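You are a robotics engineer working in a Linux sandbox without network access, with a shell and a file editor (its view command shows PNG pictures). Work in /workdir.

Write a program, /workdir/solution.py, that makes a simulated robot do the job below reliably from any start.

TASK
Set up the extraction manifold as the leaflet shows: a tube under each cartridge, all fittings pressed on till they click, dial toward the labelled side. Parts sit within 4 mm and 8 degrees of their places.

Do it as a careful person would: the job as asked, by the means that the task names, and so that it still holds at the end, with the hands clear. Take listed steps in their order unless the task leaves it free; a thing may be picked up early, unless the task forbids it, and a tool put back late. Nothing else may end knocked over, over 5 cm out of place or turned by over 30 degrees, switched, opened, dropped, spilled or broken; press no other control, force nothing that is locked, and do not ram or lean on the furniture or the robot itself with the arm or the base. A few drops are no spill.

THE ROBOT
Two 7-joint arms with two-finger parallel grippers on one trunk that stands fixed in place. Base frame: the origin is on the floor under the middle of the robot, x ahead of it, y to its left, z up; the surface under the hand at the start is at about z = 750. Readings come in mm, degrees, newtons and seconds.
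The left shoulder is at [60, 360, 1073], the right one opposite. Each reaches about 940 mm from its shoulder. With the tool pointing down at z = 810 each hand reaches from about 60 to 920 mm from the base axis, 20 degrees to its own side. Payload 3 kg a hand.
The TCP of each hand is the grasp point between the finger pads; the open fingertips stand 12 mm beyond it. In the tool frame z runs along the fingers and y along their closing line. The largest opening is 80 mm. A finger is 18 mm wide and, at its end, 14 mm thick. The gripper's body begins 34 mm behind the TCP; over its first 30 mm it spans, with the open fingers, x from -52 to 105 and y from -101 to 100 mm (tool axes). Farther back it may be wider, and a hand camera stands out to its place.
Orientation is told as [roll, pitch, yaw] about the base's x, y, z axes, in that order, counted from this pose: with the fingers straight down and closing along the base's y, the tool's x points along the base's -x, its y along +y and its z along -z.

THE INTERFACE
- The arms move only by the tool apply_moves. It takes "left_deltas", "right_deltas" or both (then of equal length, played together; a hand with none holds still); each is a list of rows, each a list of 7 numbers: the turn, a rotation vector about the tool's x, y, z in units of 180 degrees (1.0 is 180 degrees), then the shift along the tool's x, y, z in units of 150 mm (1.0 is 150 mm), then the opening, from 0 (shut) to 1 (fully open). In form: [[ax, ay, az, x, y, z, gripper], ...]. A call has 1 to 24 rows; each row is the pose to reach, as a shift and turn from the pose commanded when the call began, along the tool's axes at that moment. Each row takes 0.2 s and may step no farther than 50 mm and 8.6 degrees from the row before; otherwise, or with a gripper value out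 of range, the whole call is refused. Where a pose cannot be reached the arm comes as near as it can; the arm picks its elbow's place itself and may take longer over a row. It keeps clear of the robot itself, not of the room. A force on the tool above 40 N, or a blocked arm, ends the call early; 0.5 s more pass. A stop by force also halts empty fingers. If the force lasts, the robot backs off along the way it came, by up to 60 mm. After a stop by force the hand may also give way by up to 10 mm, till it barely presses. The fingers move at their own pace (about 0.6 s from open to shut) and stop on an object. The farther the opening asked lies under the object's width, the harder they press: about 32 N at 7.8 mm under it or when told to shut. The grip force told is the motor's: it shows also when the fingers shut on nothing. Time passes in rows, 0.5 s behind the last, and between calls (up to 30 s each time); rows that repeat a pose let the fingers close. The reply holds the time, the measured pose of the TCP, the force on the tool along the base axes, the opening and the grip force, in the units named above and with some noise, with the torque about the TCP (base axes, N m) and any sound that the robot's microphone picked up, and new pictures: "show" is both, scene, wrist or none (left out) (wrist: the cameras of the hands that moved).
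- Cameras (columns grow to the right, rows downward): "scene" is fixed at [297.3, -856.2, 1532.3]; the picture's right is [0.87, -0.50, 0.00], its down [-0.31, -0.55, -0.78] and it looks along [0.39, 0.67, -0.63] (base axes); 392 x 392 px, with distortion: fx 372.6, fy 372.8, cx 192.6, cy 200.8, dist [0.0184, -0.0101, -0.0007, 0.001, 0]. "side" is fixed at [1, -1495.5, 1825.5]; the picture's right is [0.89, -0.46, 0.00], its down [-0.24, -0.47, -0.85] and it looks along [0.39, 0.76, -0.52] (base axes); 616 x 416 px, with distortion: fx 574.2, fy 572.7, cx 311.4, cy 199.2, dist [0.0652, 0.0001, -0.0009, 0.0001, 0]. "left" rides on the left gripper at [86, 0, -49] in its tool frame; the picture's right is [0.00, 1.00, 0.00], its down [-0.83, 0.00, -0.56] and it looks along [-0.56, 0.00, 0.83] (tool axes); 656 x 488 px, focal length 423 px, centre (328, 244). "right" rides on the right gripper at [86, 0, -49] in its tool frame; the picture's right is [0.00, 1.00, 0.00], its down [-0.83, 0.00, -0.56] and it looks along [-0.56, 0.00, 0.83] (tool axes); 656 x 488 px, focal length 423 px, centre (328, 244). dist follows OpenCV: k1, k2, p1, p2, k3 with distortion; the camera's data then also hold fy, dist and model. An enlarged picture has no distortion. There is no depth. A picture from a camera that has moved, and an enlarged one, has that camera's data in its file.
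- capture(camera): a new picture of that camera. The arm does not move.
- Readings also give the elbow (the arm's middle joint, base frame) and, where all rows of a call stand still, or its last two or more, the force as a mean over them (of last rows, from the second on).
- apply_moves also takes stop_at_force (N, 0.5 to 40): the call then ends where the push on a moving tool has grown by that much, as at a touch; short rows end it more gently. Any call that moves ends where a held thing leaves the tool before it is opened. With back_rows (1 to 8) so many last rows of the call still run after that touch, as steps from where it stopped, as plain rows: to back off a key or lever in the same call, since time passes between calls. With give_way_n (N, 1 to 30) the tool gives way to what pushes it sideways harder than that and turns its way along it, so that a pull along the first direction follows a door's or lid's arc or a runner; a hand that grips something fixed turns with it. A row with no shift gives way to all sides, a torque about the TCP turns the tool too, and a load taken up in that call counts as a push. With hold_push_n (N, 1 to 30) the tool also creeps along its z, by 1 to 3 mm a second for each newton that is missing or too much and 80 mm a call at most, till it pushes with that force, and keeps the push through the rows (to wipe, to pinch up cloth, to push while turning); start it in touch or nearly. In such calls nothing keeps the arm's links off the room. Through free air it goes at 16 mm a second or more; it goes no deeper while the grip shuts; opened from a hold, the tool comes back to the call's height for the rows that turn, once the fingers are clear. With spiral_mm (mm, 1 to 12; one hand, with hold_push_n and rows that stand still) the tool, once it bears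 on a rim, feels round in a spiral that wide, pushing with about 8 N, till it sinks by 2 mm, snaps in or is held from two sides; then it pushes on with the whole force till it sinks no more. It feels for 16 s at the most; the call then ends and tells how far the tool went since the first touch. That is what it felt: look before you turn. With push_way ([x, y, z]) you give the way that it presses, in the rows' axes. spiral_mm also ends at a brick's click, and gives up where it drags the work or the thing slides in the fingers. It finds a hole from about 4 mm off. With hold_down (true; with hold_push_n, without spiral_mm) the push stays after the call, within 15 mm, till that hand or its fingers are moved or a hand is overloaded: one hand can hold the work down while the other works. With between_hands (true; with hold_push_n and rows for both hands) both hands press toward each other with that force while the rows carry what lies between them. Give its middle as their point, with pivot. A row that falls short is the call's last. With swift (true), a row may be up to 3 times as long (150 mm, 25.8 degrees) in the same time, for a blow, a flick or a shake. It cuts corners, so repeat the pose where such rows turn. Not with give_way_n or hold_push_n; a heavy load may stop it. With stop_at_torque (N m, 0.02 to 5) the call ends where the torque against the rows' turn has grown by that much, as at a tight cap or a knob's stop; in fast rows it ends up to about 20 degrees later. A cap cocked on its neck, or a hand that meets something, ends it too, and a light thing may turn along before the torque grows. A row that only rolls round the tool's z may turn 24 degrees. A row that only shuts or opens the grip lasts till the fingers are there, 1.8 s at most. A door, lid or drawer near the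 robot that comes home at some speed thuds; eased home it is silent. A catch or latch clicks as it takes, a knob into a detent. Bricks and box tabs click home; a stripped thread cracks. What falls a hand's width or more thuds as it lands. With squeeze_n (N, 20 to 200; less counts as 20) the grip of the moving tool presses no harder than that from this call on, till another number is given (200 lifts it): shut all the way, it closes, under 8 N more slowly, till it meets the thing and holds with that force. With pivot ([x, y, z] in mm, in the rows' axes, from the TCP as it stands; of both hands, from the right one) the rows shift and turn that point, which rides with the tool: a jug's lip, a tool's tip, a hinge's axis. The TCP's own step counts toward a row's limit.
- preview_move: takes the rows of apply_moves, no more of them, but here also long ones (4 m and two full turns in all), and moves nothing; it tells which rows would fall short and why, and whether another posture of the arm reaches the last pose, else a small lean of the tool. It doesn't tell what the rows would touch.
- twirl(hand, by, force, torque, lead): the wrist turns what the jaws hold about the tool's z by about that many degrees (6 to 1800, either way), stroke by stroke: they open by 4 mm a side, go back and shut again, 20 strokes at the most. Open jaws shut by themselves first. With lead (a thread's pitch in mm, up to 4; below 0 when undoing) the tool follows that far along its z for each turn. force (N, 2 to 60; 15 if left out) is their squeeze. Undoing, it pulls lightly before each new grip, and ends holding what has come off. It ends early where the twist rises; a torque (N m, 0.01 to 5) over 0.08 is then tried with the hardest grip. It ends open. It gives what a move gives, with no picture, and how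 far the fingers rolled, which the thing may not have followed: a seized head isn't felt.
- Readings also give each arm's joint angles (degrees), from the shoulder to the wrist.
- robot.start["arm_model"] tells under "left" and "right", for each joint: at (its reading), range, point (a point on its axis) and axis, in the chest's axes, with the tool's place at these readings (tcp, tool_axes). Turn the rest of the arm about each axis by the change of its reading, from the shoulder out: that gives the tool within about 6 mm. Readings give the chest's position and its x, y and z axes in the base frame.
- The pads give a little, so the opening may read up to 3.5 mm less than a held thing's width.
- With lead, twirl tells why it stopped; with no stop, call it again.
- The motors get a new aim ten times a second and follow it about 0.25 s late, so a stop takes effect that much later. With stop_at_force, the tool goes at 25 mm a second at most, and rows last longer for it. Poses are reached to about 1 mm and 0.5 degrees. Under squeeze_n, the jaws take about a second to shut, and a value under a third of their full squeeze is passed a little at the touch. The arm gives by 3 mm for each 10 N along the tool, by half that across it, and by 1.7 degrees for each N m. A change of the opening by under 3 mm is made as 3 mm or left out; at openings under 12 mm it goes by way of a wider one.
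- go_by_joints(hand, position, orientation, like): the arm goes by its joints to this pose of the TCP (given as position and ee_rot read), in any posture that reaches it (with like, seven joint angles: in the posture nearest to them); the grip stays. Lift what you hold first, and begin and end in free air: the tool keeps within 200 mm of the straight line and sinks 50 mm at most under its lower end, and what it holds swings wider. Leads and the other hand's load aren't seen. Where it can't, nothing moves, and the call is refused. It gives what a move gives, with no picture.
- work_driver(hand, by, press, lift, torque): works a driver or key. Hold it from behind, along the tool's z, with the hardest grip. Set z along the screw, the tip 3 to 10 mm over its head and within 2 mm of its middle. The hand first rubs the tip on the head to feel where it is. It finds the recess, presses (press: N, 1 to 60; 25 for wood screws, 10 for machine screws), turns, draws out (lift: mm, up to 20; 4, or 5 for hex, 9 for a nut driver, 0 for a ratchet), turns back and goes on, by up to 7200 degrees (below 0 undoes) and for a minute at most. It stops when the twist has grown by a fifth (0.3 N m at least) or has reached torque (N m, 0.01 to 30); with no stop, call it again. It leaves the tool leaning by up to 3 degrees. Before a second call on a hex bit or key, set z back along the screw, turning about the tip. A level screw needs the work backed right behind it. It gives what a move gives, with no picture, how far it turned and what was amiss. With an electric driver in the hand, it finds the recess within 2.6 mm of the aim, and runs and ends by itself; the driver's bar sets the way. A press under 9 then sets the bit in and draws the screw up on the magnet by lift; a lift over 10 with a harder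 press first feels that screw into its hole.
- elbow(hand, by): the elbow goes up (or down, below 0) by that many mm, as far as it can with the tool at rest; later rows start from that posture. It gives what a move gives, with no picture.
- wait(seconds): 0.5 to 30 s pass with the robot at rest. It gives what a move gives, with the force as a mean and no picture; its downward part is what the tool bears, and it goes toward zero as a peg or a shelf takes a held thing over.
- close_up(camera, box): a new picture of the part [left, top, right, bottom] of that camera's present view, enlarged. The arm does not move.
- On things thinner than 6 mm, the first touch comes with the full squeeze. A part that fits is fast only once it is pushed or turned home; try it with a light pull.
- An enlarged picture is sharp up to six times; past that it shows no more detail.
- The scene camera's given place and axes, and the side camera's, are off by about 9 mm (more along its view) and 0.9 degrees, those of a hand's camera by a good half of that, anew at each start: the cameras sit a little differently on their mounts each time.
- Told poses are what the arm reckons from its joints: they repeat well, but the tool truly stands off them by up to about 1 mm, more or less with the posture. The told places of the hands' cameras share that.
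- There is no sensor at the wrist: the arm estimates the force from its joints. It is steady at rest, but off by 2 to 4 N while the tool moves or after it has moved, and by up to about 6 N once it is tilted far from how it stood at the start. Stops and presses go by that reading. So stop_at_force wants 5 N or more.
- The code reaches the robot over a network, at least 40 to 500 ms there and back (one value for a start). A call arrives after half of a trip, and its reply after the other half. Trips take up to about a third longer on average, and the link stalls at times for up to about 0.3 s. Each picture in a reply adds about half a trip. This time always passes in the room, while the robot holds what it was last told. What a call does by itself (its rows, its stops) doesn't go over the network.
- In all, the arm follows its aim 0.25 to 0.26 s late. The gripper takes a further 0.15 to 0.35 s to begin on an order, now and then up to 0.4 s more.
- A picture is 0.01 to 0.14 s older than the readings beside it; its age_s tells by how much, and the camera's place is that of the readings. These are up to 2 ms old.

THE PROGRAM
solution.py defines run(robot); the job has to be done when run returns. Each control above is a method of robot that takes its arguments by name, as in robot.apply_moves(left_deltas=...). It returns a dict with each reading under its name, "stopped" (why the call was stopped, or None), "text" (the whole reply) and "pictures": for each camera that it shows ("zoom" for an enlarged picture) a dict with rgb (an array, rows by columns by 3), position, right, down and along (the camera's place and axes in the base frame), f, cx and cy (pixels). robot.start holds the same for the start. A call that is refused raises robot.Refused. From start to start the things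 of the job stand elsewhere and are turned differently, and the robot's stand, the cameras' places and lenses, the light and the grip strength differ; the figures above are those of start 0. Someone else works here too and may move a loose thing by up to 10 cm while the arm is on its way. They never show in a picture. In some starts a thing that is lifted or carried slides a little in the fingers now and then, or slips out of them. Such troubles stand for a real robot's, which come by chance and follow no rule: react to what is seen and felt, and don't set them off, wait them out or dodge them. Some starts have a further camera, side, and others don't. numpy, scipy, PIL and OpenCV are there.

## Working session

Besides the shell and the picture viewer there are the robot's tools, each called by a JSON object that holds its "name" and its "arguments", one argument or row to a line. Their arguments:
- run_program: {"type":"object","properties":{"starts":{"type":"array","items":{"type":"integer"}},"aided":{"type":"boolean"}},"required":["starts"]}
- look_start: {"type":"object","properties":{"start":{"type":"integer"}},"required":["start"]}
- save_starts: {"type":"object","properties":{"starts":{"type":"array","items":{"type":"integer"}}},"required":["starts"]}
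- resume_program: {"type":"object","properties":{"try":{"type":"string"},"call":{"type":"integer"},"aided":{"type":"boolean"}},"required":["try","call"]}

Start 0 reads:
time_s: 0.0
left_position: [508.2, 195.9, 1070.7]
left_ee_rot: [0.0, 0.0, 0.0]
left_ft_force: [0.0, 0.0, 0.0]
left_torque: [0.0, 0.0, 0.0]
left_opening: 80.1
left_grip_force: 0.2
left_joint angles: [13.0, -11.9, 6.9, 132.0, 1.6, 59.8, 18.8]
left_elbow: [72.2, 346.9, 1399.1]
right_position: [504.2, -218.0, 1101.7]
right_ee_rot: [-0.2, 0.1, 0.1]
right_ft_force: [0.0, 0.0, 0.0]
right_torque: [0.0, 0.0, 0.0]
right_opening: 80.1
right_grip_force: 0.0
right_joint angles: [8.8, -15.3, 8.3, 130.6, 2.2, 64.8, 15.8]
right_elbow: [53.0, -348.9, 1399.0]
chest position: [-0.0, 0.0, 1072.9]
chest axes: [[1.0, -0.0002, 0.0], [0.0002, 1.0, 0.0], [0.0, 0.0, 1.0]]
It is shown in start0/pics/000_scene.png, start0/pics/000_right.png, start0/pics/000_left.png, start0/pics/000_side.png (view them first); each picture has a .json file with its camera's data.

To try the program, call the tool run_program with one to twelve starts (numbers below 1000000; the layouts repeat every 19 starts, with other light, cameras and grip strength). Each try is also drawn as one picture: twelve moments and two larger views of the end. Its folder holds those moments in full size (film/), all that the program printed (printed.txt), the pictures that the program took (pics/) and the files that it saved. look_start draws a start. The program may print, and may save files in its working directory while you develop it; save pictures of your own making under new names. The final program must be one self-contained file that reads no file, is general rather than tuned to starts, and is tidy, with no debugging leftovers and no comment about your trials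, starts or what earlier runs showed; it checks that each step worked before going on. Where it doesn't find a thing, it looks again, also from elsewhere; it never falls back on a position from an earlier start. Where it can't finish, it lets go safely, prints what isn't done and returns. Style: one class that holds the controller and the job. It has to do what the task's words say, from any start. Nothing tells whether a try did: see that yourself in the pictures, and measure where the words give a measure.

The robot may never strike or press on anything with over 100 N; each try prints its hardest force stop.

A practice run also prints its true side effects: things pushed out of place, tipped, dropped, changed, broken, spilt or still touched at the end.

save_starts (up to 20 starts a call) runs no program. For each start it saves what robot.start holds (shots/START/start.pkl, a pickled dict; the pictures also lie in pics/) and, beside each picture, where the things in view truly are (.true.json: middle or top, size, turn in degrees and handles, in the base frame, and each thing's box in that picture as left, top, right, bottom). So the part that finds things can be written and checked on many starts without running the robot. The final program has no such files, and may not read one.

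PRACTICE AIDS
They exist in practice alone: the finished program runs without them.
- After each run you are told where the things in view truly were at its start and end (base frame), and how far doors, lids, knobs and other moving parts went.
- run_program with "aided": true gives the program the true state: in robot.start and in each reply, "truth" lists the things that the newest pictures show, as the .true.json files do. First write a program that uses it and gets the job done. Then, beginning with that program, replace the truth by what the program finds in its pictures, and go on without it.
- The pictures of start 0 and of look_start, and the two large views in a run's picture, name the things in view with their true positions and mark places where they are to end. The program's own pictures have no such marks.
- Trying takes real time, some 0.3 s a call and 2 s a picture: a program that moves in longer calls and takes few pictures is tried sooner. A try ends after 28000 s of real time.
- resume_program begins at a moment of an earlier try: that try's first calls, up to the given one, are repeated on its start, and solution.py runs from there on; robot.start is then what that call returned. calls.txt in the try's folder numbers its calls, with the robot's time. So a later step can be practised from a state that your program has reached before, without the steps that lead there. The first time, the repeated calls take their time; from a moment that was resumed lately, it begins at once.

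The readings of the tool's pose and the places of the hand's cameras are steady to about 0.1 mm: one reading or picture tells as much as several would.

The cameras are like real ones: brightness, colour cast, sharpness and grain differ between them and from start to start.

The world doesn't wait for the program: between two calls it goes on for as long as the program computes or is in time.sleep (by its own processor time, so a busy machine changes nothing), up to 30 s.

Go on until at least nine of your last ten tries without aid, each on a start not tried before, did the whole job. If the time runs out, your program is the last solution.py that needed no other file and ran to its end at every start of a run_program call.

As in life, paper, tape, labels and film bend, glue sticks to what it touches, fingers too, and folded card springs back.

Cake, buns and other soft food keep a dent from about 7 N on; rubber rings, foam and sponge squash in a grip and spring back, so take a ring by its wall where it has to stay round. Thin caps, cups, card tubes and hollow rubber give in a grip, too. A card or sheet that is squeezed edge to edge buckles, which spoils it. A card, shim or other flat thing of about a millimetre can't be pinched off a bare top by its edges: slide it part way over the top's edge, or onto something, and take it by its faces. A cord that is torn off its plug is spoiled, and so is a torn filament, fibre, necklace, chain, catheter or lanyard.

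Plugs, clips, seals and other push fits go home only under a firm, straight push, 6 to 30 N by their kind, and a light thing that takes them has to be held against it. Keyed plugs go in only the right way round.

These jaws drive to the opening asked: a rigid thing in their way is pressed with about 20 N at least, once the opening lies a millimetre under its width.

```bash
cd /workdir; ls -laR . | head -50; for f in start0/pics/*.json; do echo $f; cat $f; echo; done; nproc; free -g; python3 -V
```

```text
.:
total 16
drwxr-xr-x  4 agent agent 4096 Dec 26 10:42 .
drwxr-xr-x 22 root  root  4096 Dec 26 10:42 ..
drwxr-xr-x  2 agent agent 4096 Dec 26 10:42 pics
drwxr-xr-x  3 agent agent 4096 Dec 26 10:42 start0

./pics:
total 8
drwxr-xr-x 2 agent agent 4096 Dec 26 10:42 .
drwxr-xr-x 4 agent agent 4096 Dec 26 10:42 ..

./start0:
total 12
drwxr-xr-x 3 agent agent 4096 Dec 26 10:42 .
drwxr-xr-x 4 agent agent 4096 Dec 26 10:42 ..
drwxr-xr-x 2 agent agent 4096 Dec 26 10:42 pics

./start0/pics:
total 1604
drwxr-xr-x 2 agent agent   4096 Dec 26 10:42 .
drwxr-xr-x 3 agent agent   4096 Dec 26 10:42 ..
-rw-r--r-- 1 agent agent    193 Jan  1  1970 000_left.json
-rw-r--r-- 1 agent agent 438649 Jan  1  1970 000_left.png
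-rw-r--r-- 1 agent agent    195 Jan  1  1970 000_right.json
-rw-r--r-- 1 agent agent 463884 Jan  1  1970 000_right.png
-rw-r--r-- 1 agent agent    275 Jan  1  1970 000_scene.json
-rw-r--r-- 1 agent agent 266441 Jan  1  1970 000_scene.png
-rw-r--r-- 1 agent agent    272 Jan  1  1970 000_side.json
-rw-r--r-- 1 agent agent 437223 Jan  1  1970 000_side.png
start0/pics/000_left.json
{"position": [422.2, 195.9, 1119.5], "right": [0.0012, 1.0, -0.0001], "down": [0.8264, -0.0009, 0.563], "along": [0.563, -0.0008, -0.8264], "f": 422.9, "cx": 328.0, "cy": 244.0, "age_s": 0.029}
start0/pics/000_right.json
{"position": [418.7, -218.2, 1151.3], "right": [-0.0013, 1.0, -0.004], "down": [0.8276, 0.0032, 0.5612], "along": [0.5612, -0.0026, -0.8276], "f": 422.9, "cx": 328.0, "cy": 244.0, "age_s": 0.016}
start0/pics/000_scene.json
{"position": [297.3, -856.2, 1532.3], "right": [0.8664, -0.4993, 0.0], "down": [-0.3147, -0.5461, -0.7764], "along": [0.3877, 0.6727, -0.6303], "f": 372.6, "cx": 192.6, "cy": 200.8, "fy": 372.8, "dist": [0.0184, -0.0101, -0.0007, 0.001, 0], "model": "radial", "age_s": 0.038}
start0/pics/000_side.json
{"position": [1.0, -1495.5, 1825.5], "right": [0.8904, -0.4551, 0.0], "down": [-0.238, -0.4656, -0.8524], "along": [0.3879, 0.759, -0.5229], "f": 574.2, "cx": 311.4, "cy": 199.2, "fy": 572.7, "dist": [0.0652, 0.0001, -0.0009, 0.0001, 0], "model": "radial", "age_s": 0.095}
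2
               total        used        free      shared  buff/cache   available
Mem:               3           0           3           0           0           3
Swap:              0           0           0
Python 3.13.15
```

View /workdir/start0/pics/000_scene.png

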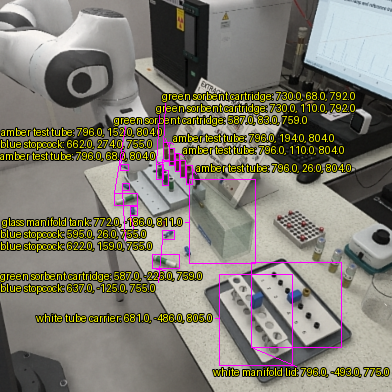

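View /workdir/start0/pics/000_right.png

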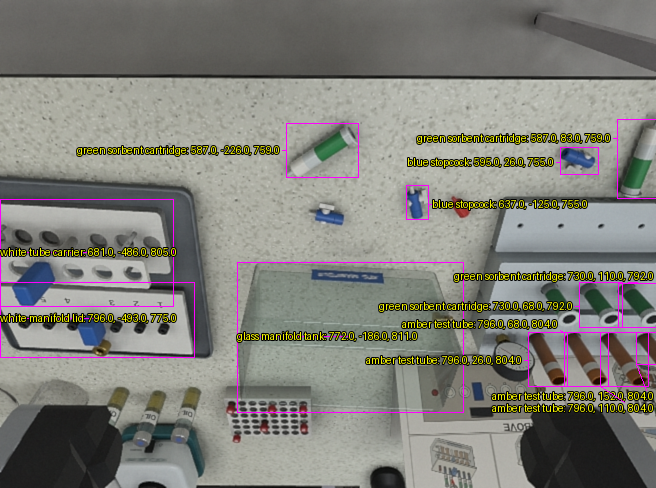

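View /workdir/start0/pics/000_left.png

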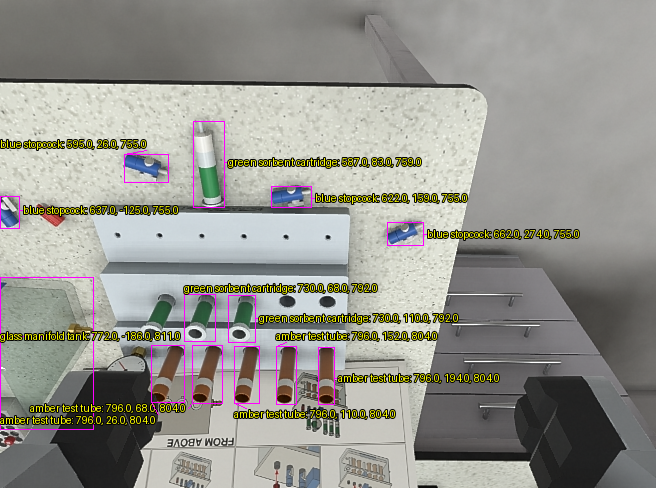

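View /workdir/start0/pics/000_side.png

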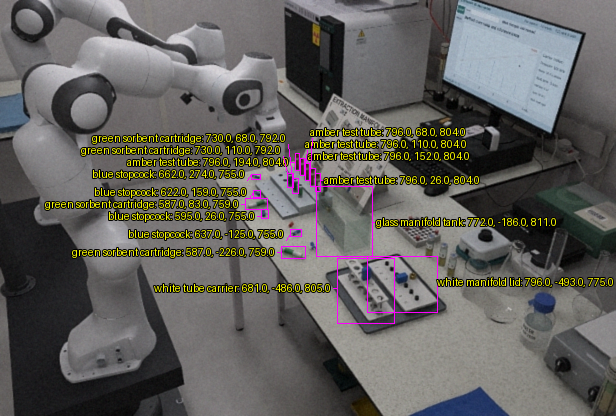

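{"name": "save_starts", "arguments": {
  "starts": [0,1,2,3,4,5,6,7,8,9,10,11,12,13,14,15,16,17,18]
}}

```text
shots/0: start.pkl, pics/000_scene.true.json, pics/000_right.true.json, pics/000_left.true.json, pics/000_side.true.json
shots/1: start.pkl, pics/000_scene.true.json, pics/000_right.true.json, pics/000_left.true.json, pics/000_side.true.json
shots/2: start.pkl, pics/000_scene.true.json, pics/000_right.true.json, pics/000_left.true.json, pics/000_side.true.json
shots/3: start.pkl, pics/000_scene.true.json, pics/000_right.true.json, pics/000_left.true.json, pics/000_side.true.json
shots/4: start.pkl, pics/000_scene.true.json, pics/000_right.true.json, pics/000_left.true.json, pics/000_side.true.json
shots/5: start.pkl, pics/000_scene.true.json, pics/000_right.true.json, pics/000_left.true.json, pics/000_side.true.json
shots/6: start.pkl, pics/000_scene.true.json, pics/000_right.true.json, pics/000_left.true.json, pics/000_side.true.json
shots/7: start.pkl, pics/000_scene.true.json, pics/000_right.true.json, pics/000_left.true.json, pics/000_side.true.json
shots/8: start.pkl, pics/000_scene.true.json, pics/000_right.true.json, pics/000_left.true.json, pics/000_side.true.json
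shots/9: start.pkl, pics/000_scene.true.json, pics/000_right.true.json, pics/000_left.true.json, pics/000_side.true.json
shots/10: start.pkl, pics/000_scene.true.json, pics/000_right.true.json, pics/000_left.true.json, pics/000_side.true.json
shots/11: start.pkl, pics/000_scene.true.json, pics/000_right.true.json, pics/000_left.true.json, pics/000_side.true.json
shots/12: start.pkl, pics/000_scene.true.json, pics/000_right.true.json, pics/000_left.true.json, pics/000_side.true.json
shots/13: start.pkl, pics/000_scene.true.json, pics/000_right.true.json, pics/000_left.true.json, pics/000_side.true.json
shots/14: start.pkl, pics/000_scene.true.json, pics/000_right.true.json, pics/000_left.true.json, pics/000_side.true.json
shots/15: start.pkl, pics/000_scene.true.json, pics/000_right.true.json, pics/000_left.true.json, pics/000_side.true.json
shots/16: start.pkl, pics/000_scene.true.json, pics/000_right.true.json, pics/000_left.true.json, pics/000_side.true.json
shots/17: start.pkl, pics/000_scene.true.json, pics/000_right.true.json, pics/000_left.true.json, pics/000_side.true.json
shots/18: start.pkl, pics/000_scene.true.json, pics/000_right.true.json, pics/000_left.true.json, pics/000_side.true.json
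```

```bash
cd /workdir; ls -la shots/0 shots/0/pics; for f in shots/0/pics/*.true.json; do echo $f; cat $f; echo; done; python3 -c "
import pickle
d=pickle.load(open('shots/0/start.pkl','rb'))
for k,v in d.items():
    if k=='pictures':
        for c,p in v.items(): print(c,{a:(b.shape if a=='rgb' else b) for a,b in p.items()})
    else: print(k,v)
"
```

```text
shots/0:
total 3096
drwxr-xr-x  3 agent agent    4096 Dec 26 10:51 .
drwxr-xr-x 21 agent agent    4096 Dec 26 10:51 ..
drwxr-xr-x  2 agent agent    4096 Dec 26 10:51 pics
-rw-r--r--  1 agent agent 3155708 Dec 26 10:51 start.pkl

shots/0/pics:
total 1552
drwxr-xr-x 2 agent agent   4096 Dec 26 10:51 .
drwxr-xr-x 3 agent agent   4096 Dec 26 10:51 ..
-rw-r--r-- 1 agent agent    193 Jan  1  1970 000_left.json
-rw-r--r-- 1 agent agent 420966 Jan  1  1970 000_left.png
-rw-r--r-- 1 agent agent   2768 Jan  1  1970 000_left.true.json
-rw-r--r-- 1 agent agent    195 Jan  1  1970 000_right.json
-rw-r--r-- 1 agent agent 447782 Jan  1  1970 000_right.png
-rw-r--r-- 1 agent agent   2770 Jan  1  1970 000_right.true.json
-rw-r--r-- 1 agent agent    275 Jan  1  1970 000_scene.json
-rw-r--r-- 1 agent agent 242261 Jan  1  1970 000_scene.png
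-rw-r--r-- 1 agent agent   2861 Jan  1  1970 000_scene.true.json
-rw-r--r-- 1 agent agent    272 Jan  1  1970 000_side.json
-rw-r--r-- 1 agent agent 428560 Jan  1  1970 000_side.png
-rw-r--r-- 1 agent agent   2861 Jan  1  1970 000_side.true.json
shots/0/pics/000_left.true.json
{"time_s": 0.0, "things": [{"name": "glass manifold tank", "centre": [772.0, -186.0, 811.0], "size": [232.0, 96.0, 122.0], "yaw": -94.0, "tilt": 0, "foot_top_z": [750.0, 872.0], "box": [0, 277, 93, 429]}, {"name": "white tube carrier", "centre": [681.0, -486.0, 805.0], "size": [194.0, 79.0, 102.0], "yaw": -93.0, "tilt": 0, "foot_top_z": [754.0, 856.0]}, {"name": "white manifold lid", "centre": [796.0, -493.0, 775.0], "size": [216.0, 101.0, 42.0], "yaw": -93.0, "tilt": 0, "foot_top_z": [754.0, 796.0]}, {"name": "amber test tube", "centre": [796.0, 194.0, 804.0], "size": [16.0, 16.0, 100.0], "yaw": -90.0, "tilt": 0, "foot_top_z": [754.0, 854.0], "box": [318, 347, 334, 404]}, {"name": "amber test tube", "centre": [796.0, 152.0, 804.0], "size": [16.0, 16.0, 100.0], "yaw": -90.0, "tilt": 0, "foot_top_z": [754.0, 854.0], "box": [276, 346, 296, 404]}, {"name": "amber test tube", "centre": [796.0, 110.0, 804.0], "size": [16.0, 16.0, 100.0], "yaw": -90.0, "tilt": 0, "foot_top_z": [754.0, 854.0], "box": [234, 346, 259, 403]}, {"name": "amber test tube", "centre": [796.0, 68.0, 804.0], "size": [16.0, 16.0, 100.0], "yaw": -90.0, "tilt": 0, "foot_top_z": [754.0, 854.0], "box": [192, 345, 222, 403]}, {"name": "amber test tube", "centre": [796.0, 26.0, 804.0], "size": [16.0, 16.0, 100.0], "yaw": -90.0, "tilt": 0, "foot_top_z": [754.0, 854.0], "box": [151, 345, 184, 402]}, {"name": "blue stopcock", "centre": [662.0, 274.0, 755.0], "size": [12.0, 21.0, 37.0], "yaw": 30.0, "tilt": 90, "foot_top_z": [747.0, 763.0], "box":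 [387, 222, 423, 245]}, {"name": "green sorbent cartridge", "centre": [587.0, -226.0, 759.0], "size": [21.0, 21.0, 76.0], "yaw": -54.0, "tilt": 87, "foot_top_z": [747.0, 771.0]}, {"name": "blue stopcock", "centre": [595.0, 26.0, 755.0], "size": [12.0, 21.0, 37.0], "yaw": -19.0, "tilt": 90, "foot_top_z": [747.0, 763.0], "box": [124, 154, 168, 182]}, {"name": "green sorbent cartridge", "centre": [587.0, 83.0, 759.0], "size": [21.0, 21.0, 76.0], "yaw": -179.0, "tilt": 87, "foot_top_z": [747.0, 771.0], "box": [193, 121, 224, 207]}, {"name": "blue stopcock", "centre": [622.0, 159.0, 755.0], "size": [12.0, 21.0, 37.0], "yaw": 12.0, "tilt": 90, "foot_top_z": [747.0, 763.0], "box": [271, 186, 311, 207]}, {"name": "green sorbent cartridge", "centre": [730.0, 110.0, 792.0], "size": [21.0, 21.0, 76.0], "yaw": -90.0, "tilt": 0, "foot_top_z": [754.0, 831.0], "box": [228, 295, 255, 342]}, {"name": "blue stopcock", "centre": [637.0, -125.0, 755.0], "size": [12.0, 21.0, 37.0], "yaw": 107.0, "tilt": 90, "foot_top_z": [747.0, 763.0], "box": [0, 196, 19, 228]}, {"name": "green sorbent cartridge", "centre": [730.0, 68.0, 792.0], "size": [21.0, 21.0, 76.0], "yaw": -90.0, "tilt": 0, "foot_top_z": [754.0, 831.0], "box": [184, 294, 215, 341]}]}
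shots/0/pics/000_right.true.json
{"time_s": 0.0, "things": [{"name": "glass manifold tank", "centre": [772.0, -186.0, 811.0], "size": [232.0, 96.0, 122.0], "yaw": -94.0, "tilt": 0, "foot_top_z": [750.0, 872.0], "box": [237, 262, 463, 412]}, {"name": "white tube carrier", "centre": [681.0, -486.0, 805.0], "size": [194.0, 79.0, 102.0], "yaw": -93.0, "tilt": 0, "foot_top_z": [754.0, 856.0], "box": [0, 199, 173, 306]}, {"name": "white manifold lid", "centre": [796.0, -493.0, 775.0], "size": [216.0, 101.0, 42.0], "yaw": -93.0, "tilt": 0, "foot_top_z": [754.0, 796.0], "box": [0, 282, 194, 357]}, {"name": "amber test tube", "centre": [796.0, 194.0, 804.0], "size": [16.0, 16.0, 100.0], "yaw": -90.0, "tilt": 0, "foot_top_z": [754.0, 854.0]}, {"name": "amber test tube", "centre": [796.0, 152.0, 804.0], "size": [16.0, 16.0, 100.0], "yaw": -90.0, "tilt": 0, "foot_top_z": [754.0, 854.0], "box": [636, 332, 656, 364]}, {"name": "amber test tube", "centre": [796.0, 110.0, 804.0], "size": [16.0, 16.0, 100.0], "yaw": -90.0, "tilt": 0, "foot_top_z": [754.0, 854.0], "box": [600, 332, 648, 386]}, {"name": "amber test tube", "centre": [796.0, 68.0, 804.0], "size": [16.0, 16.0, 100.0], "yaw": -90.0, "tilt": 0, "foot_top_z": [754.0, 854.0], "box": [564, 332, 608, 386]}, {"name": "amber test tube", "centre": [796.0, 26.0, 804.0], "size": [16.0, 16.0, 100.0], "yaw": -90.0, "tilt": 0, "foot_top_z": [754.0, 854.0], "box": [528, 332, 567, 386]}, {"name": "blue stopcock", "centre": [662.0, 274.0, 755.0], "size": [12.0, 21.0, 37.0], "yaw": 30.0, "tilt": 90, "foot_top_z": [747.0, 763.0]}, {"name": "green sorbent cartridge", "centre": [587.0, -226.0, 759.0], "size": [21.0, 21.0, 76.0], "yaw": -54.0, "tilt": 87, "foot_top_z": [747.0, 771.0], "box": [286, 123, 358, 177]}, {"name": "blue stopcock", "centre":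 [595.0, 26.0, 755.0], "size": [12.0, 21.0, 37.0], "yaw": -19.0, "tilt": 90, "foot_top_z": [747.0, 763.0], "box": [560, 147, 598, 174]}, {"name": "green sorbent cartridge", "centre": [587.0, 83.0, 759.0], "size": [21.0, 21.0, 76.0], "yaw": -179.0, "tilt": 87, "foot_top_z": [747.0, 771.0], "box": [617, 119, 656, 198]}, {"name": "blue stopcock", "centre": [622.0, 159.0, 755.0], "size": [12.0, 21.0, 37.0], "yaw": 12.0, "tilt": 90, "foot_top_z": [747.0, 763.0]}, {"name": "green sorbent cartridge", "centre": [730.0, 110.0, 792.0], "size": [21.0, 21.0, 76.0], "yaw": -90.0, "tilt": 0, "foot_top_z": [754.0, 831.0], "box": [618, 283, 656, 327]}, {"name": "blue stopcock", "centre": [637.0, -125.0, 755.0], "size": [12.0, 21.0, 37.0], "yaw": 107.0, "tilt": 90, "foot_top_z": [747.0, 763.0], "box": [406, 185, 428, 219]}, {"name": "green sorbent cartridge", "centre": [730.0, 68.0, 792.0], "size": [21.0, 21.0, 76.0], "yaw": -90.0, "tilt": 0, "foot_top_z": [754.0, 831.0], "box": [579, 282, 622, 327]}]}
shots/0/pics/000_scene.true.json
{"time_s": 0.0, "things": [{"name": "glass manifold tank", "centre": [772.0, -186.0, 811.0], "size": [232.0, 96.0, 122.0], "yaw": -94.0, "tilt": 0, "foot_top_z": [750.0, 872.0], "box": [189, 179, 255, 263]}, {"name": "white tube carrier", "centre": [681.0, -486.0, 805.0], "size": [194.0, 79.0, 102.0], "yaw": -93.0, "tilt": 0, "foot_top_z": [754.0, 856.0], "box": [219, 274, 292, 365]}, {"name": "white manifold lid", "centre": [796.0, -493.0, 775.0], "size": [216.0, 101.0, 42.0], "yaw": -93.0, "tilt": 0, "foot_top_z": [754.0, 796.0], "box": [251, 262, 341, 347]}, {"name": "amber test tube", "centre": [796.0, 194.0, 804.0], "size": [16.0, 16.0, 100.0], "yaw": -90.0, "tilt": 0, "foot_top_z": [754.0, 854.0], "box": [163, 142, 169, 160]}, {"name": "amber test tube",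 "centre": [796.0, 152.0, 804.0], "size": [16.0, 16.0, 100.0], "yaw": -90.0, "tilt": 0, "foot_top_z": [754.0, 854.0], "box": [169, 148, 174, 165]}, {"name": "amber test tube", "centre": [796.0, 110.0, 804.0], "size": [16.0, 16.0, 100.0], "yaw": -90.0, "tilt": 0, "foot_top_z": [754.0, 854.0], "box": [175, 153, 179, 171]}, {"name": "amber test tube", "centre": [796.0, 68.0, 804.0], "size": [16.0, 16.0, 100.0], "yaw": -90.0, "tilt": 0, "foot_top_z": [754.0, 854.0], "box": [180, 160, 185, 177]}, {"name": "amber test tube", "centre": [796.0, 26.0, 804.0], "size": [16.0, 16.0, 100.0], "yaw": -90.0, "tilt": 0, "foot_top_z": [754.0, 854.0], "box": [186, 165, 192, 184]}, {"name": "blue stopcock", "centre": [662.0, 274.0, 755.0], "size": [12.0, 21.0, 37.0], "yaw": 30.0, "tilt": 90, "foot_top_z": [747.0, 763.0], "box": [120, 164, 128, 170]}, {"name": "green sorbent cartridge", "centre": [587.0, -226.0, 759.0], "size": [21.0, 21.0, 76.0], "yaw": -54.0, "tilt": 87, "foot_top_z": [747.0, 771.0], "box": [152, 254, 179, 268]}, {"name": "blue stopcock", "centre": [595.0, 26.0, 755.0], "size": [12.0, 21.0, 37.0], "yaw": -19.0, "tilt": 90, "foot_top_z": [747.0, 763.0], "box": [130, 206, 137, 215]}, {"name": "green sorbent cartridge", "centre": [587.0, 83.0, 759.0], "size": [21.0, 21.0, 76.0], "yaw": -179.0, "tilt": 87, "foot_top_z": [747.0, 771.0], "box": [114, 193, 137, 205]}, {"name": "blue stopcock", "centre": [622.0, 159.0, 755.0], "size": [12.0, 21.0, 37.0], "yaw": 12.0, "tilt": 90, "foot_top_z": [747.0, 763.0], "box": [122, 183, 129, 190]}, {"name": "green sorbent cartridge", "centre": [730.0, 110.0, 792.0], "size": [21.0, 21.0, 76.0], "yaw": -90.0, "tilt": 0, "foot_top_z": [754.0, 831.0], "box": [156, 164, 163, 179]}, {"name": "blue stopcock", "centre": [637.0, -125.0, 755.0], "size":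 [12.0, 21.0, 37.0], "yaw": 107.0, "tilt": 90, "foot_top_z": [747.0, 763.0], "box": [162, 230, 174, 239]}, {"name": "green sorbent cartridge", "centre": [730.0, 68.0, 792.0], "size": [21.0, 21.0, 76.0], "yaw": -90.0, "tilt": 0, "foot_top_z": [754.0, 831.0], "box": [162, 170, 168, 185]}]}
shots/0/pics/000_side.true.json
{"time_s": 0.0, "things": [{"name": "glass manifold tank", "centre": [772.0, -186.0, 811.0], "size": [232.0, 96.0, 122.0], "yaw": -94.0, "tilt": 0, "foot_top_z": [750.0, 872.0], "box": [316, 186, 372, 256]}, {"name": "white tube carrier", "centre": [681.0, -486.0, 805.0], "size": [194.0, 79.0, 102.0], "yaw": -93.0, "tilt": 0, "foot_top_z": [754.0, 856.0], "box": [337, 258, 394, 323]}, {"name": "white manifold lid", "centre": [796.0, -493.0, 775.0], "size": [216.0, 101.0, 42.0], "yaw": -93.0, "tilt": 0, "foot_top_z": [754.0, 796.0], "box": [367, 256, 437, 312]}, {"name": "amber test tube", "centre": [796.0, 194.0, 804.0], "size": [16.0, 16.0, 100.0], "yaw": -90.0, "tilt": 0, "foot_top_z": [754.0, 854.0], "box": [295, 153, 299, 170]}, {"name": "amber test tube", "centre": [796.0, 152.0, 804.0], "size": [16.0, 16.0, 100.0], "yaw": -90.0, "tilt": 0, "foot_top_z": [754.0, 854.0], "box": [300, 158, 304, 175]}, {"name": "amber test tube", "centre": [796.0, 110.0, 804.0], "size": [16.0, 16.0, 100.0], "yaw": -90.0, "tilt": 0, "foot_top_z": [754.0, 854.0], "box": [305, 163, 309, 180]}, {"name": "amber test tube", "centre": [796.0, 68.0, 804.0], "size": [16.0, 16.0, 100.0], "yaw": -90.0, "tilt": 0, "foot_top_z": [754.0, 854.0], "box": [310, 168, 315, 186]}, {"name": "amber test tube", "centre": [796.0, 26.0, 804.0], "size": [16.0, 16.0, 100.0], "yaw": -90.0, "tilt": 0, "foot_top_z": [754.0, 854.0], "box": [315, 173, 320, 191]}, {"name": "blue stopcock", "centre": [662.0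, 274.0, 755.0], "size": [12.0, 21.0, 37.0], "yaw": 30.0, "tilt": 90, "foot_top_z": [747.0, 763.0], "box": [251, 174, 260, 179]}, {"name": "green sorbent cartridge", "centre": [587.0, -226.0, 759.0], "size": [21.0, 21.0, 76.0], "yaw": -54.0, "tilt": 87, "foot_top_z": [747.0, 771.0], "box": [281, 246, 305, 258]}, {"name": "blue stopcock", "centre": [595.0, 26.0, 755.0], "size": [12.0, 21.0, 37.0], "yaw": -19.0, "tilt": 90, "foot_top_z": [747.0, 763.0], "box": [261, 209, 268, 218]}, {"name": "green sorbent cartridge", "centre": [587.0, 83.0, 759.0], "size": [21.0, 21.0, 76.0], "yaw": -179.0, "tilt": 87, "foot_top_z": [747.0, 771.0], "box": [245, 198, 267, 209]}, {"name": "blue stopcock", "centre": [622.0, 159.0, 755.0], "size": [12.0, 21.0, 37.0], "yaw": 12.0, "tilt": 90, "foot_top_z": [747.0, 763.0], "box": [253, 190, 260, 197]}, {"name": "green sorbent cartridge", "centre": [730.0, 110.0, 792.0], "size": [21.0, 21.0, 76.0], "yaw": -90.0, "tilt": 0, "foot_top_z": [754.0, 831.0], "box": [287, 173, 293, 187]}, {"name": "blue stopcock", "centre": [637.0, -125.0, 755.0], "size": [12.0, 21.0, 37.0], "yaw": 107.0, "tilt": 90, "foot_top_z": [747.0, 763.0], "box": [290, 229, 301, 236]}, {"name": "green sorbent cartridge", "centre": [730.0, 68.0, 792.0], "size": [21.0, 21.0, 76.0], "yaw": -90.0, "tilt": 0, "foot_top_z": [754.0, 831.0], "box": [292, 178, 298, 193]}]}
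stopped None
text time_s: 0.0
left_position: [508.2, 195.9, 1070.7]
left_ee_rot: [0.0, 0.0, 0.0]
left_ft_force: [0.0, 0.0, 0.0]
left_torque: [0.0, 0.0, 0.0]
left_opening: 80.1
left_grip_force: 0.2
left_joint angles: [13.0, -11.9, 6.9, 132.0, 1.6, 59.8, 18.8]
left_elbow: [72.2, 346.9, 1399.1]
right_position: [504.2, -218.0, 1101.7]
right_ee_rot: [-0.2, 0.1, 0.1]
right_ft_force: [0.0, 0.0, 0.0]
right_torque: [0.0, 0.0, 0.0]
right_opening: 80.1
right_grip_force: 0.0
right_joint angles: [8.8, -15.3, 8.3, 130.6, 2.2, 64.8, 15.8]
right_elbow: [53.0, -348.9, 1399.0]
chest position: [-0.0, 0.0, 1072.9]
chest axes: [[1.0, -0.0002, 0.0], [0.0002, 1.0, 0.0], [0.0, 0.0, 1.0]]
time_s 0.0
left_position [508.2, 195.9, 1070.7]
left_ee_rot [0.0, 0.0, 0.0]
left_ft_force [0.0, 0.0, 0.0]
left_torque [0.0, 0.0, 0.0]
left_opening 80.1
left_grip_force 0.2
left_joint angles [13.0, -11.9, 6.9, 132.0, 1.6, 59.8, 18.8]
left_elbow [72.2, 346.9, 1399.1]
right_position [504.2, -218.0, 1101.7]
right_ee_rot [-0.2, 0.1, 0.1]
right_ft_force [0.0, 0.0, 0.0]
right_torque [0.0, 0.0, 0.0]
right_opening 80.1
right_grip_force 0.0
right_joint angles [8.8, -15.3, 8.3, 130.6, 2.2, 64.8, 15.8]
right_elbow [53.0, -348.9, 1399.0]
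chest position [-0.0, 0.0, 1072.9]
chest axes [[1.0, -0.0002, 0.0], [0.0002, 1.0, 0.0], [0.0, 0.0, 1.0]]
scene {'position': array([ 297.3, -856.2, 1532.3]), 'right': array([ 0.8664, -0.4993,  0.    ]), 'down': array([-0.3147, -0.5461, -0.7764]), 'along': array([ 0.3877,  0.6727, -0.6303]), 'f': 372.6, 'cx': 192.6, 'cy': 200.8, 'fy': 372.8, 'dist': array([ 0.0184, -0.0101, -0.0007,  0.001 ,  0.    ]), 'model': 'radial', 'age_s': 0.038, 'rgb': (392, 392, 3)}
right {'position': array([ 418.7, -218.2, 1151.3]), 'right': array([-0.0013,  1.    , -0.004 ]), 'down': array([0.8276, 0.0032, 0.5612]), 'along': array([ 0.5612, -0.0026, -0.8276]), 'f': 422.9, 'cx': 328.0, 'cy': 244.0, 'age_s': 0.016, 'rgb': (488, 656, 3)}
left {'position': array([ 422.2,  195.9, 1119.5]), 'right': array([ 1.2e-03,  1.0e+00, -1.0e-04]), 'down': array([ 0.8264, -0.0009,  0.563 ]), 'along': array([ 5.630e-01, -8.000e-04, -8.264e-01]), 'f': 422.9, 'cx': 328.0, 'cy': 244.0, 'age_s': 0.029, 'rgb': (488, 656, 3)}
side {'position': array([ 1.0000e+00, -1.4955e+03,  1.8255e+03]), 'right': array([ 0.8904, -0.4551,  0.    ]), 'down': array([-0.238 , -0.4656, -0.8524]), 'along': array([ 0.3879,  0.759 , -0.5229]), 'f': 574.2, 'cx': 311.4, 'cy': 199.2, 'fy': 572.7, 'dist': array([ 0.0652,  0.0001, -0.0009,  0.0001,  0.    ]), 'model': 'radial', 'age_s': 0.095, 'rgb': (416, 616, 3)}
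arm_model {'left': {'at': [12.95, -11.92, 6.85, 131.99, 1.62, 59.85, 18.82], 'range': [[-164.0, 164.0], [-99.0, 99.0], [-164.0, 164.0], [6.0, 174.0], [-164.0, 164.0], [-33.0, 179.0], [-209.0, 119.0]], 'point': [[60.0, 360.0, 0.0], [60.0, 360.0, 0.0], [-3.6, 374.6, 309.2], [72.3, 347.1, 326.1], [425.0, 224.3, 204.6], [425.0, 224.3, 204.6], [508.3, 195.9, 97.6]], 'axis': [[0.0, 0.0, -1.0], [0.2241, 0.9746, 0.0], [0.2014, -0.0463, -0.9784], [0.3363, 0.9414, 0.0247], [-0.8185, 0.2792, 0.5021], [0.323, 0.9464, 0.0001], [-0.0002, -0.0001, 1.0]], 'slides': [False, False, False, False, False, False, False], 'tcp': [508.3, 195.9, -2.4], 'tool_axes': [[-1.0, 0.0005, -0.0002], [0.0005, 1.0, 0.0001], [0.0002, 0.0001, -1.0]]}, 'right': {'at': [8.84, -15.35, 8.33, 130.63, 2.23, 64.75, 15.8], 'range': [[-164.0, 164.0], [-99.0, 99.0], [-164.0, 164.0], [6.0, 174.0], [-164.0, 164.0], [-33.0, 179.0], [-209.0, 119.0]], 'point': [[60.0, -360.0, 0.0], [60.0, -360.0, 0.0], [-22.7, -372.8, 304.7], [53.3, -348.9, 326.3], [420.1, -241.3, 236.0], [420.1, -241.3, 236.0], [504.5, -217.6, 128.7]], 'axis': [[0.0, 0.0, 1.0], [-0.1536, 0.9881, 0.0], [-0.2616, -0.0407, 0.9643], [-0.2901, 0.9562, -0.0383], [0.869, 0.2464, -0.4292], [-0.2742, 0.9617, -0.0032], [-0.0019, -0.0039, -1.0]], 'slides': [False, False, False, False, False, False, False], 'tcp': [504.3, -218.0, 28.7], 'tool_axes': [[-1.0, -0.0021, 0.0019], [-0.0021, 1.0, -0.0039], [-0.0019, -0.0039, -1.0]]}}
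```

```bash
cd /workdir; cat > ls_truth.py <<'E'
import json,sys,pickle
for s in range(19):
    d=json.load(open(f'shots/{s}/pics/000_scene.true.json'))
    st=pickle.load(open(f'shots/{s}/start.pkl','rb'))
    print('==',s, st['left_position'],st['right_position'],st['chest position'], st['chest axes'][0], list(st['pictures']))
    for t in d['things']:
        print('   ',t['name'],t['centre'],t['size'],t['yaw'],t['tilt'],t['foot_top_z'], {k:v for k,v in t.items() if k not in('name','centre','size','yaw','tilt','foot_top_z','box')} or '')
E
python3 ls_truth.py > truth_all.txt; grep -E "==|tank|carrier|lid" truth_all.txt; cut -d'[' -f1 truth_all.txt | sort | uniq -c | grep -v ==
```

```text
== 0 [508.2, 195.9, 1070.7] [504.2, -218.0, 1101.7] [-0.0, 0.0, 1072.9] [1.0, -0.0002, 0.0] ['scene', 'right', 'left', 'side']
    glass manifold tank [772.0, -186.0, 811.0] [232.0, 96.0, 122.0] -94.0 0 [750.0, 872.0] 
    white tube carrier [681.0, -486.0, 805.0] [194.0, 79.0, 102.0] -93.0 0 [754.0, 856.0] 
    white manifold lid [796.0, -493.0, 775.0] [216.0, 101.0, 42.0] -93.0 0 [754.0, 796.0] 
== 1 [597.0, 24.3, 1131.6] [526.2, -407.0, 1045.2] [-0.2, -0.1, 1073.1] [1.0, 0.0, 0.0] ['scene', 'right', 'left', 'side']
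    glass manifold tank [770.0, -300.0, 811.0] [232.0, 96.0, 122.0] -90.0 0 [750.0, 872.0] 
    white tube carrier [680.0, -619.0, 805.0] [194.0, 79.0, 102.0] -84.0 0 [754.0, 856.0] 
    white manifold lid [794.0, -607.0, 775.0] [216.0, 101.0, 42.0] -84.0 0 [754.0, 796.0] 
== 2 [503.2, 141.1, 1037.3] [528.8, -359.2, 1083.2] [0.0, -0.1, 1072.9] [1.0, 0.0, 0.0] ['scene', 'right', 'left', 'side']
    glass manifold tank [672.0, -225.0, 811.0] [232.0, 96.0, 122.0] -91.0 0 [750.0, 872.0] 
    white tube carrier [563.0, -502.0, 805.0] [194.0, 79.0, 102.0] -88.0 0 [754.0, 856.0] 
    white manifold lid [678.0, -498.0, 775.0] [216.0, 101.0, 42.0] -88.0 0 [754.0, 796.0] 
== 3 [491.5, 277.1, 1087.7] [531.2, -176.4, 1032.2] [-0.0, 0.1, 1073.0] [1.0, -0.0002, 0.0] ['scene', 'right', 'left', 'side']
    glass manifold tank [666.0, -155.0, 811.0] [232.0, 96.0, 122.0] -88.0 0 [750.0, 872.0] 
    white tube carrier [577.0, -438.0, 805.0] [194.0, 79.0, 102.0] -89.0 0 [754.0, 856.0] 
    white manifold lid [692.0, -437.0, 775.0] [216.0, 101.0, 42.0] -89.0 0 [754.0, 796.0] 
== 4 [564.6, 140.0, 1126.8] [517.5, -422.7, 1061.6] [-0.0, -0.1, 1072.9] [1.0, 0.0, 0.0] ['scene', 'right', 'left', 'side']
    glass manifold tank [566.0, -205.0, 811.0] [232.0, 96.0, 122.0] -90.0 0 [750.0, 872.0] 
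    white tube carrier [467.0, -526.0, 805.0] [194.0, 79.0, 102.0] -93.0 0 [754.0, 856.0] 
    white manifold lid [582.0, -532.0, 775.0] [216.0, 101.0, 42.0] -93.0 0 [754.0, 796.0] 
== 5 [454.6, 300.4, 1120.1] [587.3, -99.8, 1128.0] [0.1, -0.0, 1073.0] [1.0, -0.0002, 0.0] ['scene', 'right', 'left', 'side']
    glass manifold tank [617.0, -87.0, 811.0] [232.0, 96.0, 122.0] -94.0 0 [750.0, 872.0] 
    white tube carrier [525.0, -395.0, 805.0] [194.0, 79.0, 102.0] -95.0 0 [754.0, 856.0] 
    white manifold lid [639.0, -404.0, 775.0] [216.0, 101.0, 42.0] -95.0 0 [754.0, 796.0] 
== 6 [560.2, 229.8, 1112.0] [597.1, -275.7, 1089.2] [-0.1, -0.1, 1073.1] [1.0, -0.0002, 0.0] ['scene', 'right', 'left', 'side']
    glass manifold tank [623.0, -220.0, 811.0] [232.0, 96.0, 122.0] -94.0 0 [750.0, 872.0] 
    white tube carrier [516.0, -510.0, 805.0] [194.0, 79.0, 102.0] -90.0 0 [754.0, 856.0] 
    white manifold lid [631.0, -509.0, 775.0] [216.0, 101.0, 42.0] -90.0 0 [754.0, 796.0] 
== 7 [577.4, 179.4, 1112.2] [505.2, -324.7, 1078.3] [-0.1, 0.3, 1073.2] [1.0, -0.0002, 0.0] ['scene', 'right', 'left', 'side']
    glass manifold tank [720.0, -273.0, 811.0] [232.0, 96.0, 122.0] -90.0 0 [750.0, 872.0] 
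    white tube carrier [635.0, -558.0, 805.0] [194.0, 79.0, 102.0] -88.0 0 [754.0, 856.0] 
    white manifold lid [750.0, -554.0, 775.0] [216.0, 101.0, 42.0] -88.0 0 [754.0, 796.0] 
== 8 [615.2, 247.6, 1039.8] [484.0, -273.7, 1112.4] [0.1, 0.1, 1073.0] [1.0, -0.0002, 0.0] ['scene', 'right', 'left', 'side']
    glass manifold tank [770.0, -250.0, 811.0] [232.0, 96.0, 122.0] -90.0 0 [750.0, 872.0] 
    white tube carrier [661.0, -550.0, 805.0] [194.0, 79.0, 102.0] -92.0 0 [754.0, 856.0] 
    white manifold lid [776.0, -555.0, 775.0] [216.0, 101.0, 42.0] -92.0 0 [754.0, 796.0] 
== 9 [669.0, 157.2, 1035.7] [570.5, -379.6, 1099.5] [0.3, -0.1, 1073.1] [1.0, -0.0002, 0.0] ['scene', 'right', 'left', 'side']
    glass manifold tank [668.0, -291.0, 811.0] [232.0, 96.0, 122.0] -93.0 0 [750.0, 872.0] 
    white tube carrier [582.0, -645.0, 805.0] [194.0, 79.0, 102.0] -71.0 0 [754.0, 856.0] 
    white manifold lid [691.0, -607.0, 775.0] [216.0, 101.0, 42.0] -71.0 0 [754.0, 796.0] 
== 10 [644.4, 178.6, 1124.1] [497.0, -245.0, 1080.8] [-0.1, 0.1, 1073.1] [1.0, -0.0002, 0.0] ['scene', 'right', 'left', 'side']
    glass manifold tank [667.0, -257.0, 811.0] [232.0, 96.0, 122.0] -81.0 0 [750.0, 872.0] 
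    white tube carrier [586.0, -568.0, 805.0] [194.0, 79.0, 102.0] -85.0 0 [754.0, 856.0] 
    white manifold lid [700.0, -558.0, 775.0] [216.0, 101.0, 42.0] -85.0 0 [754.0, 796.0] 
== 11 [578.9, 223.0, 1052.8] [582.7, -317.1, 1053.4] [0.0, 0.0, 1073.0] [1.0, -0.0002, 0.0] ['scene', 'right', 'left', 'side']
    glass manifold tank [618.0, -150.0, 811.0] [232.0, 96.0, 122.0] -91.0 0 [750.0, 872.0] 
    white tube carrier [531.0, -450.0, 805.0] [194.0, 79.0, 102.0] -90.0 0 [754.0, 856.0] 
    white manifold lid [645.0, -451.0, 775.0] [216.0, 101.0, 42.0] -90.0 0 [754.0, 796.0] 
== 12 [556.8, 370.5, 1084.9] [584.5, -109.0, 1135.3] [0.1, 0.0, 1072.9] [1.0, -0.0002, 0.0] ['scene', 'right', 'left', 'side']
    glass manifold tank [575.0, -106.0, 811.0] [232.0, 96.0, 122.0] -93.0 0 [750.0, 872.0] 
    white tube carrier [483.0, -391.0, 805.0] [194.0, 79.0, 102.0] -90.0 0 [754.0, 856.0] 
    white manifold lid [598.0, -392.0, 775.0] [216.0, 101.0, 42.0] -90.0 0 [754.0, 796.0] 
== 13 [517.0, 92.0, 1077.4] [502.3, -394.0, 1056.5] [-0.1, -0.0, 1073.0] [1.0, -0.0002, 0.0] ['scene', 'right', 'left', 'side']
    glass manifold tank [674.0, -219.0, 811.0] [232.0, 96.0, 122.0] -88.0 0 [750.0, 872.0] 
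    white tube carrier [588.0, -498.0, 805.0] [194.0, 79.0, 102.0] -94.0 0 [754.0, 856.0] 
    white manifold lid [703.0, -505.0, 775.0] [216.0, 101.0, 42.0] -94.0 0 [754.0, 796.0] 
== 14 [471.4, 271.2, 1050.9] [682.1, -154.0, 1127.7] [0.0, 0.1, 1072.9] [1.0, -0.0002, 0.0] ['scene', 'right', 'left', 'side']
    glass manifold tank [772.0, -152.0, 811.0] [232.0, 96.0, 122.0] -92.0 0 [750.0, 872.0] 
    white tube carrier [687.0, -478.0, 805.0] [194.0, 79.0, 102.0] -68.0 0 [754.0, 856.0] 
    white manifold lid [794.0, -435.0, 775.0] [216.0, 101.0, 42.0] -68.0 0 [754.0, 796.0] 
== 15 [572.2, 285.1, 1126.1] [460.6, -257.3, 1093.3] [0.1, -0.1, 1073.2] [1.0, 0.0, 0.0] ['scene', 'right', 'left', 'side']
    glass manifold tank [624.0, -101.0, 811.0] [232.0, 96.0, 122.0] -96.0 0 [750.0, 872.0] 
    white tube carrier [533.0, -401.0, 805.0] [194.0, 79.0, 102.0] -81.0 0 [754.0, 856.0] 
    white manifold lid [646.0, -382.0, 775.0] [216.0, 101.0, 42.0] -81.0 0 [754.0, 796.0] 
== 16 [651.4, 160.5, 1046.8] [415.3, -340.9, 1087.9] [-0.0, -0.1, 1072.9] [1.0, 0.0, 0.0] ['scene', 'right', 'left', 'side']
    glass manifold tank [620.0, -250.0, 811.0] [232.0, 96.0, 122.0] -90.0 0 [750.0, 872.0] 
    white tube carrier [525.0, -578.0, 805.0] [194.0, 79.0, 102.0] -70.0 0 [754.0, 856.0] 
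    white manifold lid [634.0, -539.0, 775.0] [216.0, 101.0, 42.0] -70.0 0 [754.0, 796.0] 
== 17 [649.2, 262.1, 1035.5] [609.8, -232.6, 1051.5] [-0.0, 0.1, 1072.8] [1.0, 0.0, 0.0] ['scene', 'right', 'left', 'side']
    glass manifold tank [718.0, -231.0, 811.0] [232.0, 96.0, 122.0] -92.0 0 [750.0, 872.0] 
    white tube carrier [620.0, -553.0, 805.0] [194.0, 79.0, 102.0] -89.0 0 [754.0, 856.0] 
    white manifold lid [735.0, -551.0, 775.0] [216.0, 101.0, 42.0] -89.0 0 [754.0, 796.0] 
== 18 [520.9, 163.7, 1038.0] [594.9, -323.2, 1083.5] [0.0, -0.0, 1072.7] [1.0, -0.0002, 0.0] ['scene', 'right', 'left', 'side']
    glass manifold tank [773.0, -207.0, 811.0] [232.0, 96.0, 122.0] -89.0 0 [750.0, 872.0] 
    white tube carrier [687.0, -484.0, 805.0] [194.0, 79.0, 102.0] -89.0 0 [754.0, 856.0] 
    white manifold lid [802.0, -482.0, 775.0] [216.0, 101.0, 42.0] -89.0 0 [754.0, 796.0] 
     95     amber test tube 
     76     blue stopcock 
     19     glass manifold tank 
     76     green sorbent cartridge 
     19     white manifold lid 
     19     white tube carrier 
```

```bash
cd /workdir; python3 -c "
from PIL import Image
for k in range(2):
    W=Image.new('RGB',(616*3,416*3))
    for i in range(9):
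        s=k*9+i
        W.paste(Image.open(f'shots/{s}/pics/000_side.png'),((i%3)*616,(i//3)*416))
    W.save(f'm_side{k}.png')
"
```

```text
(no output)
```

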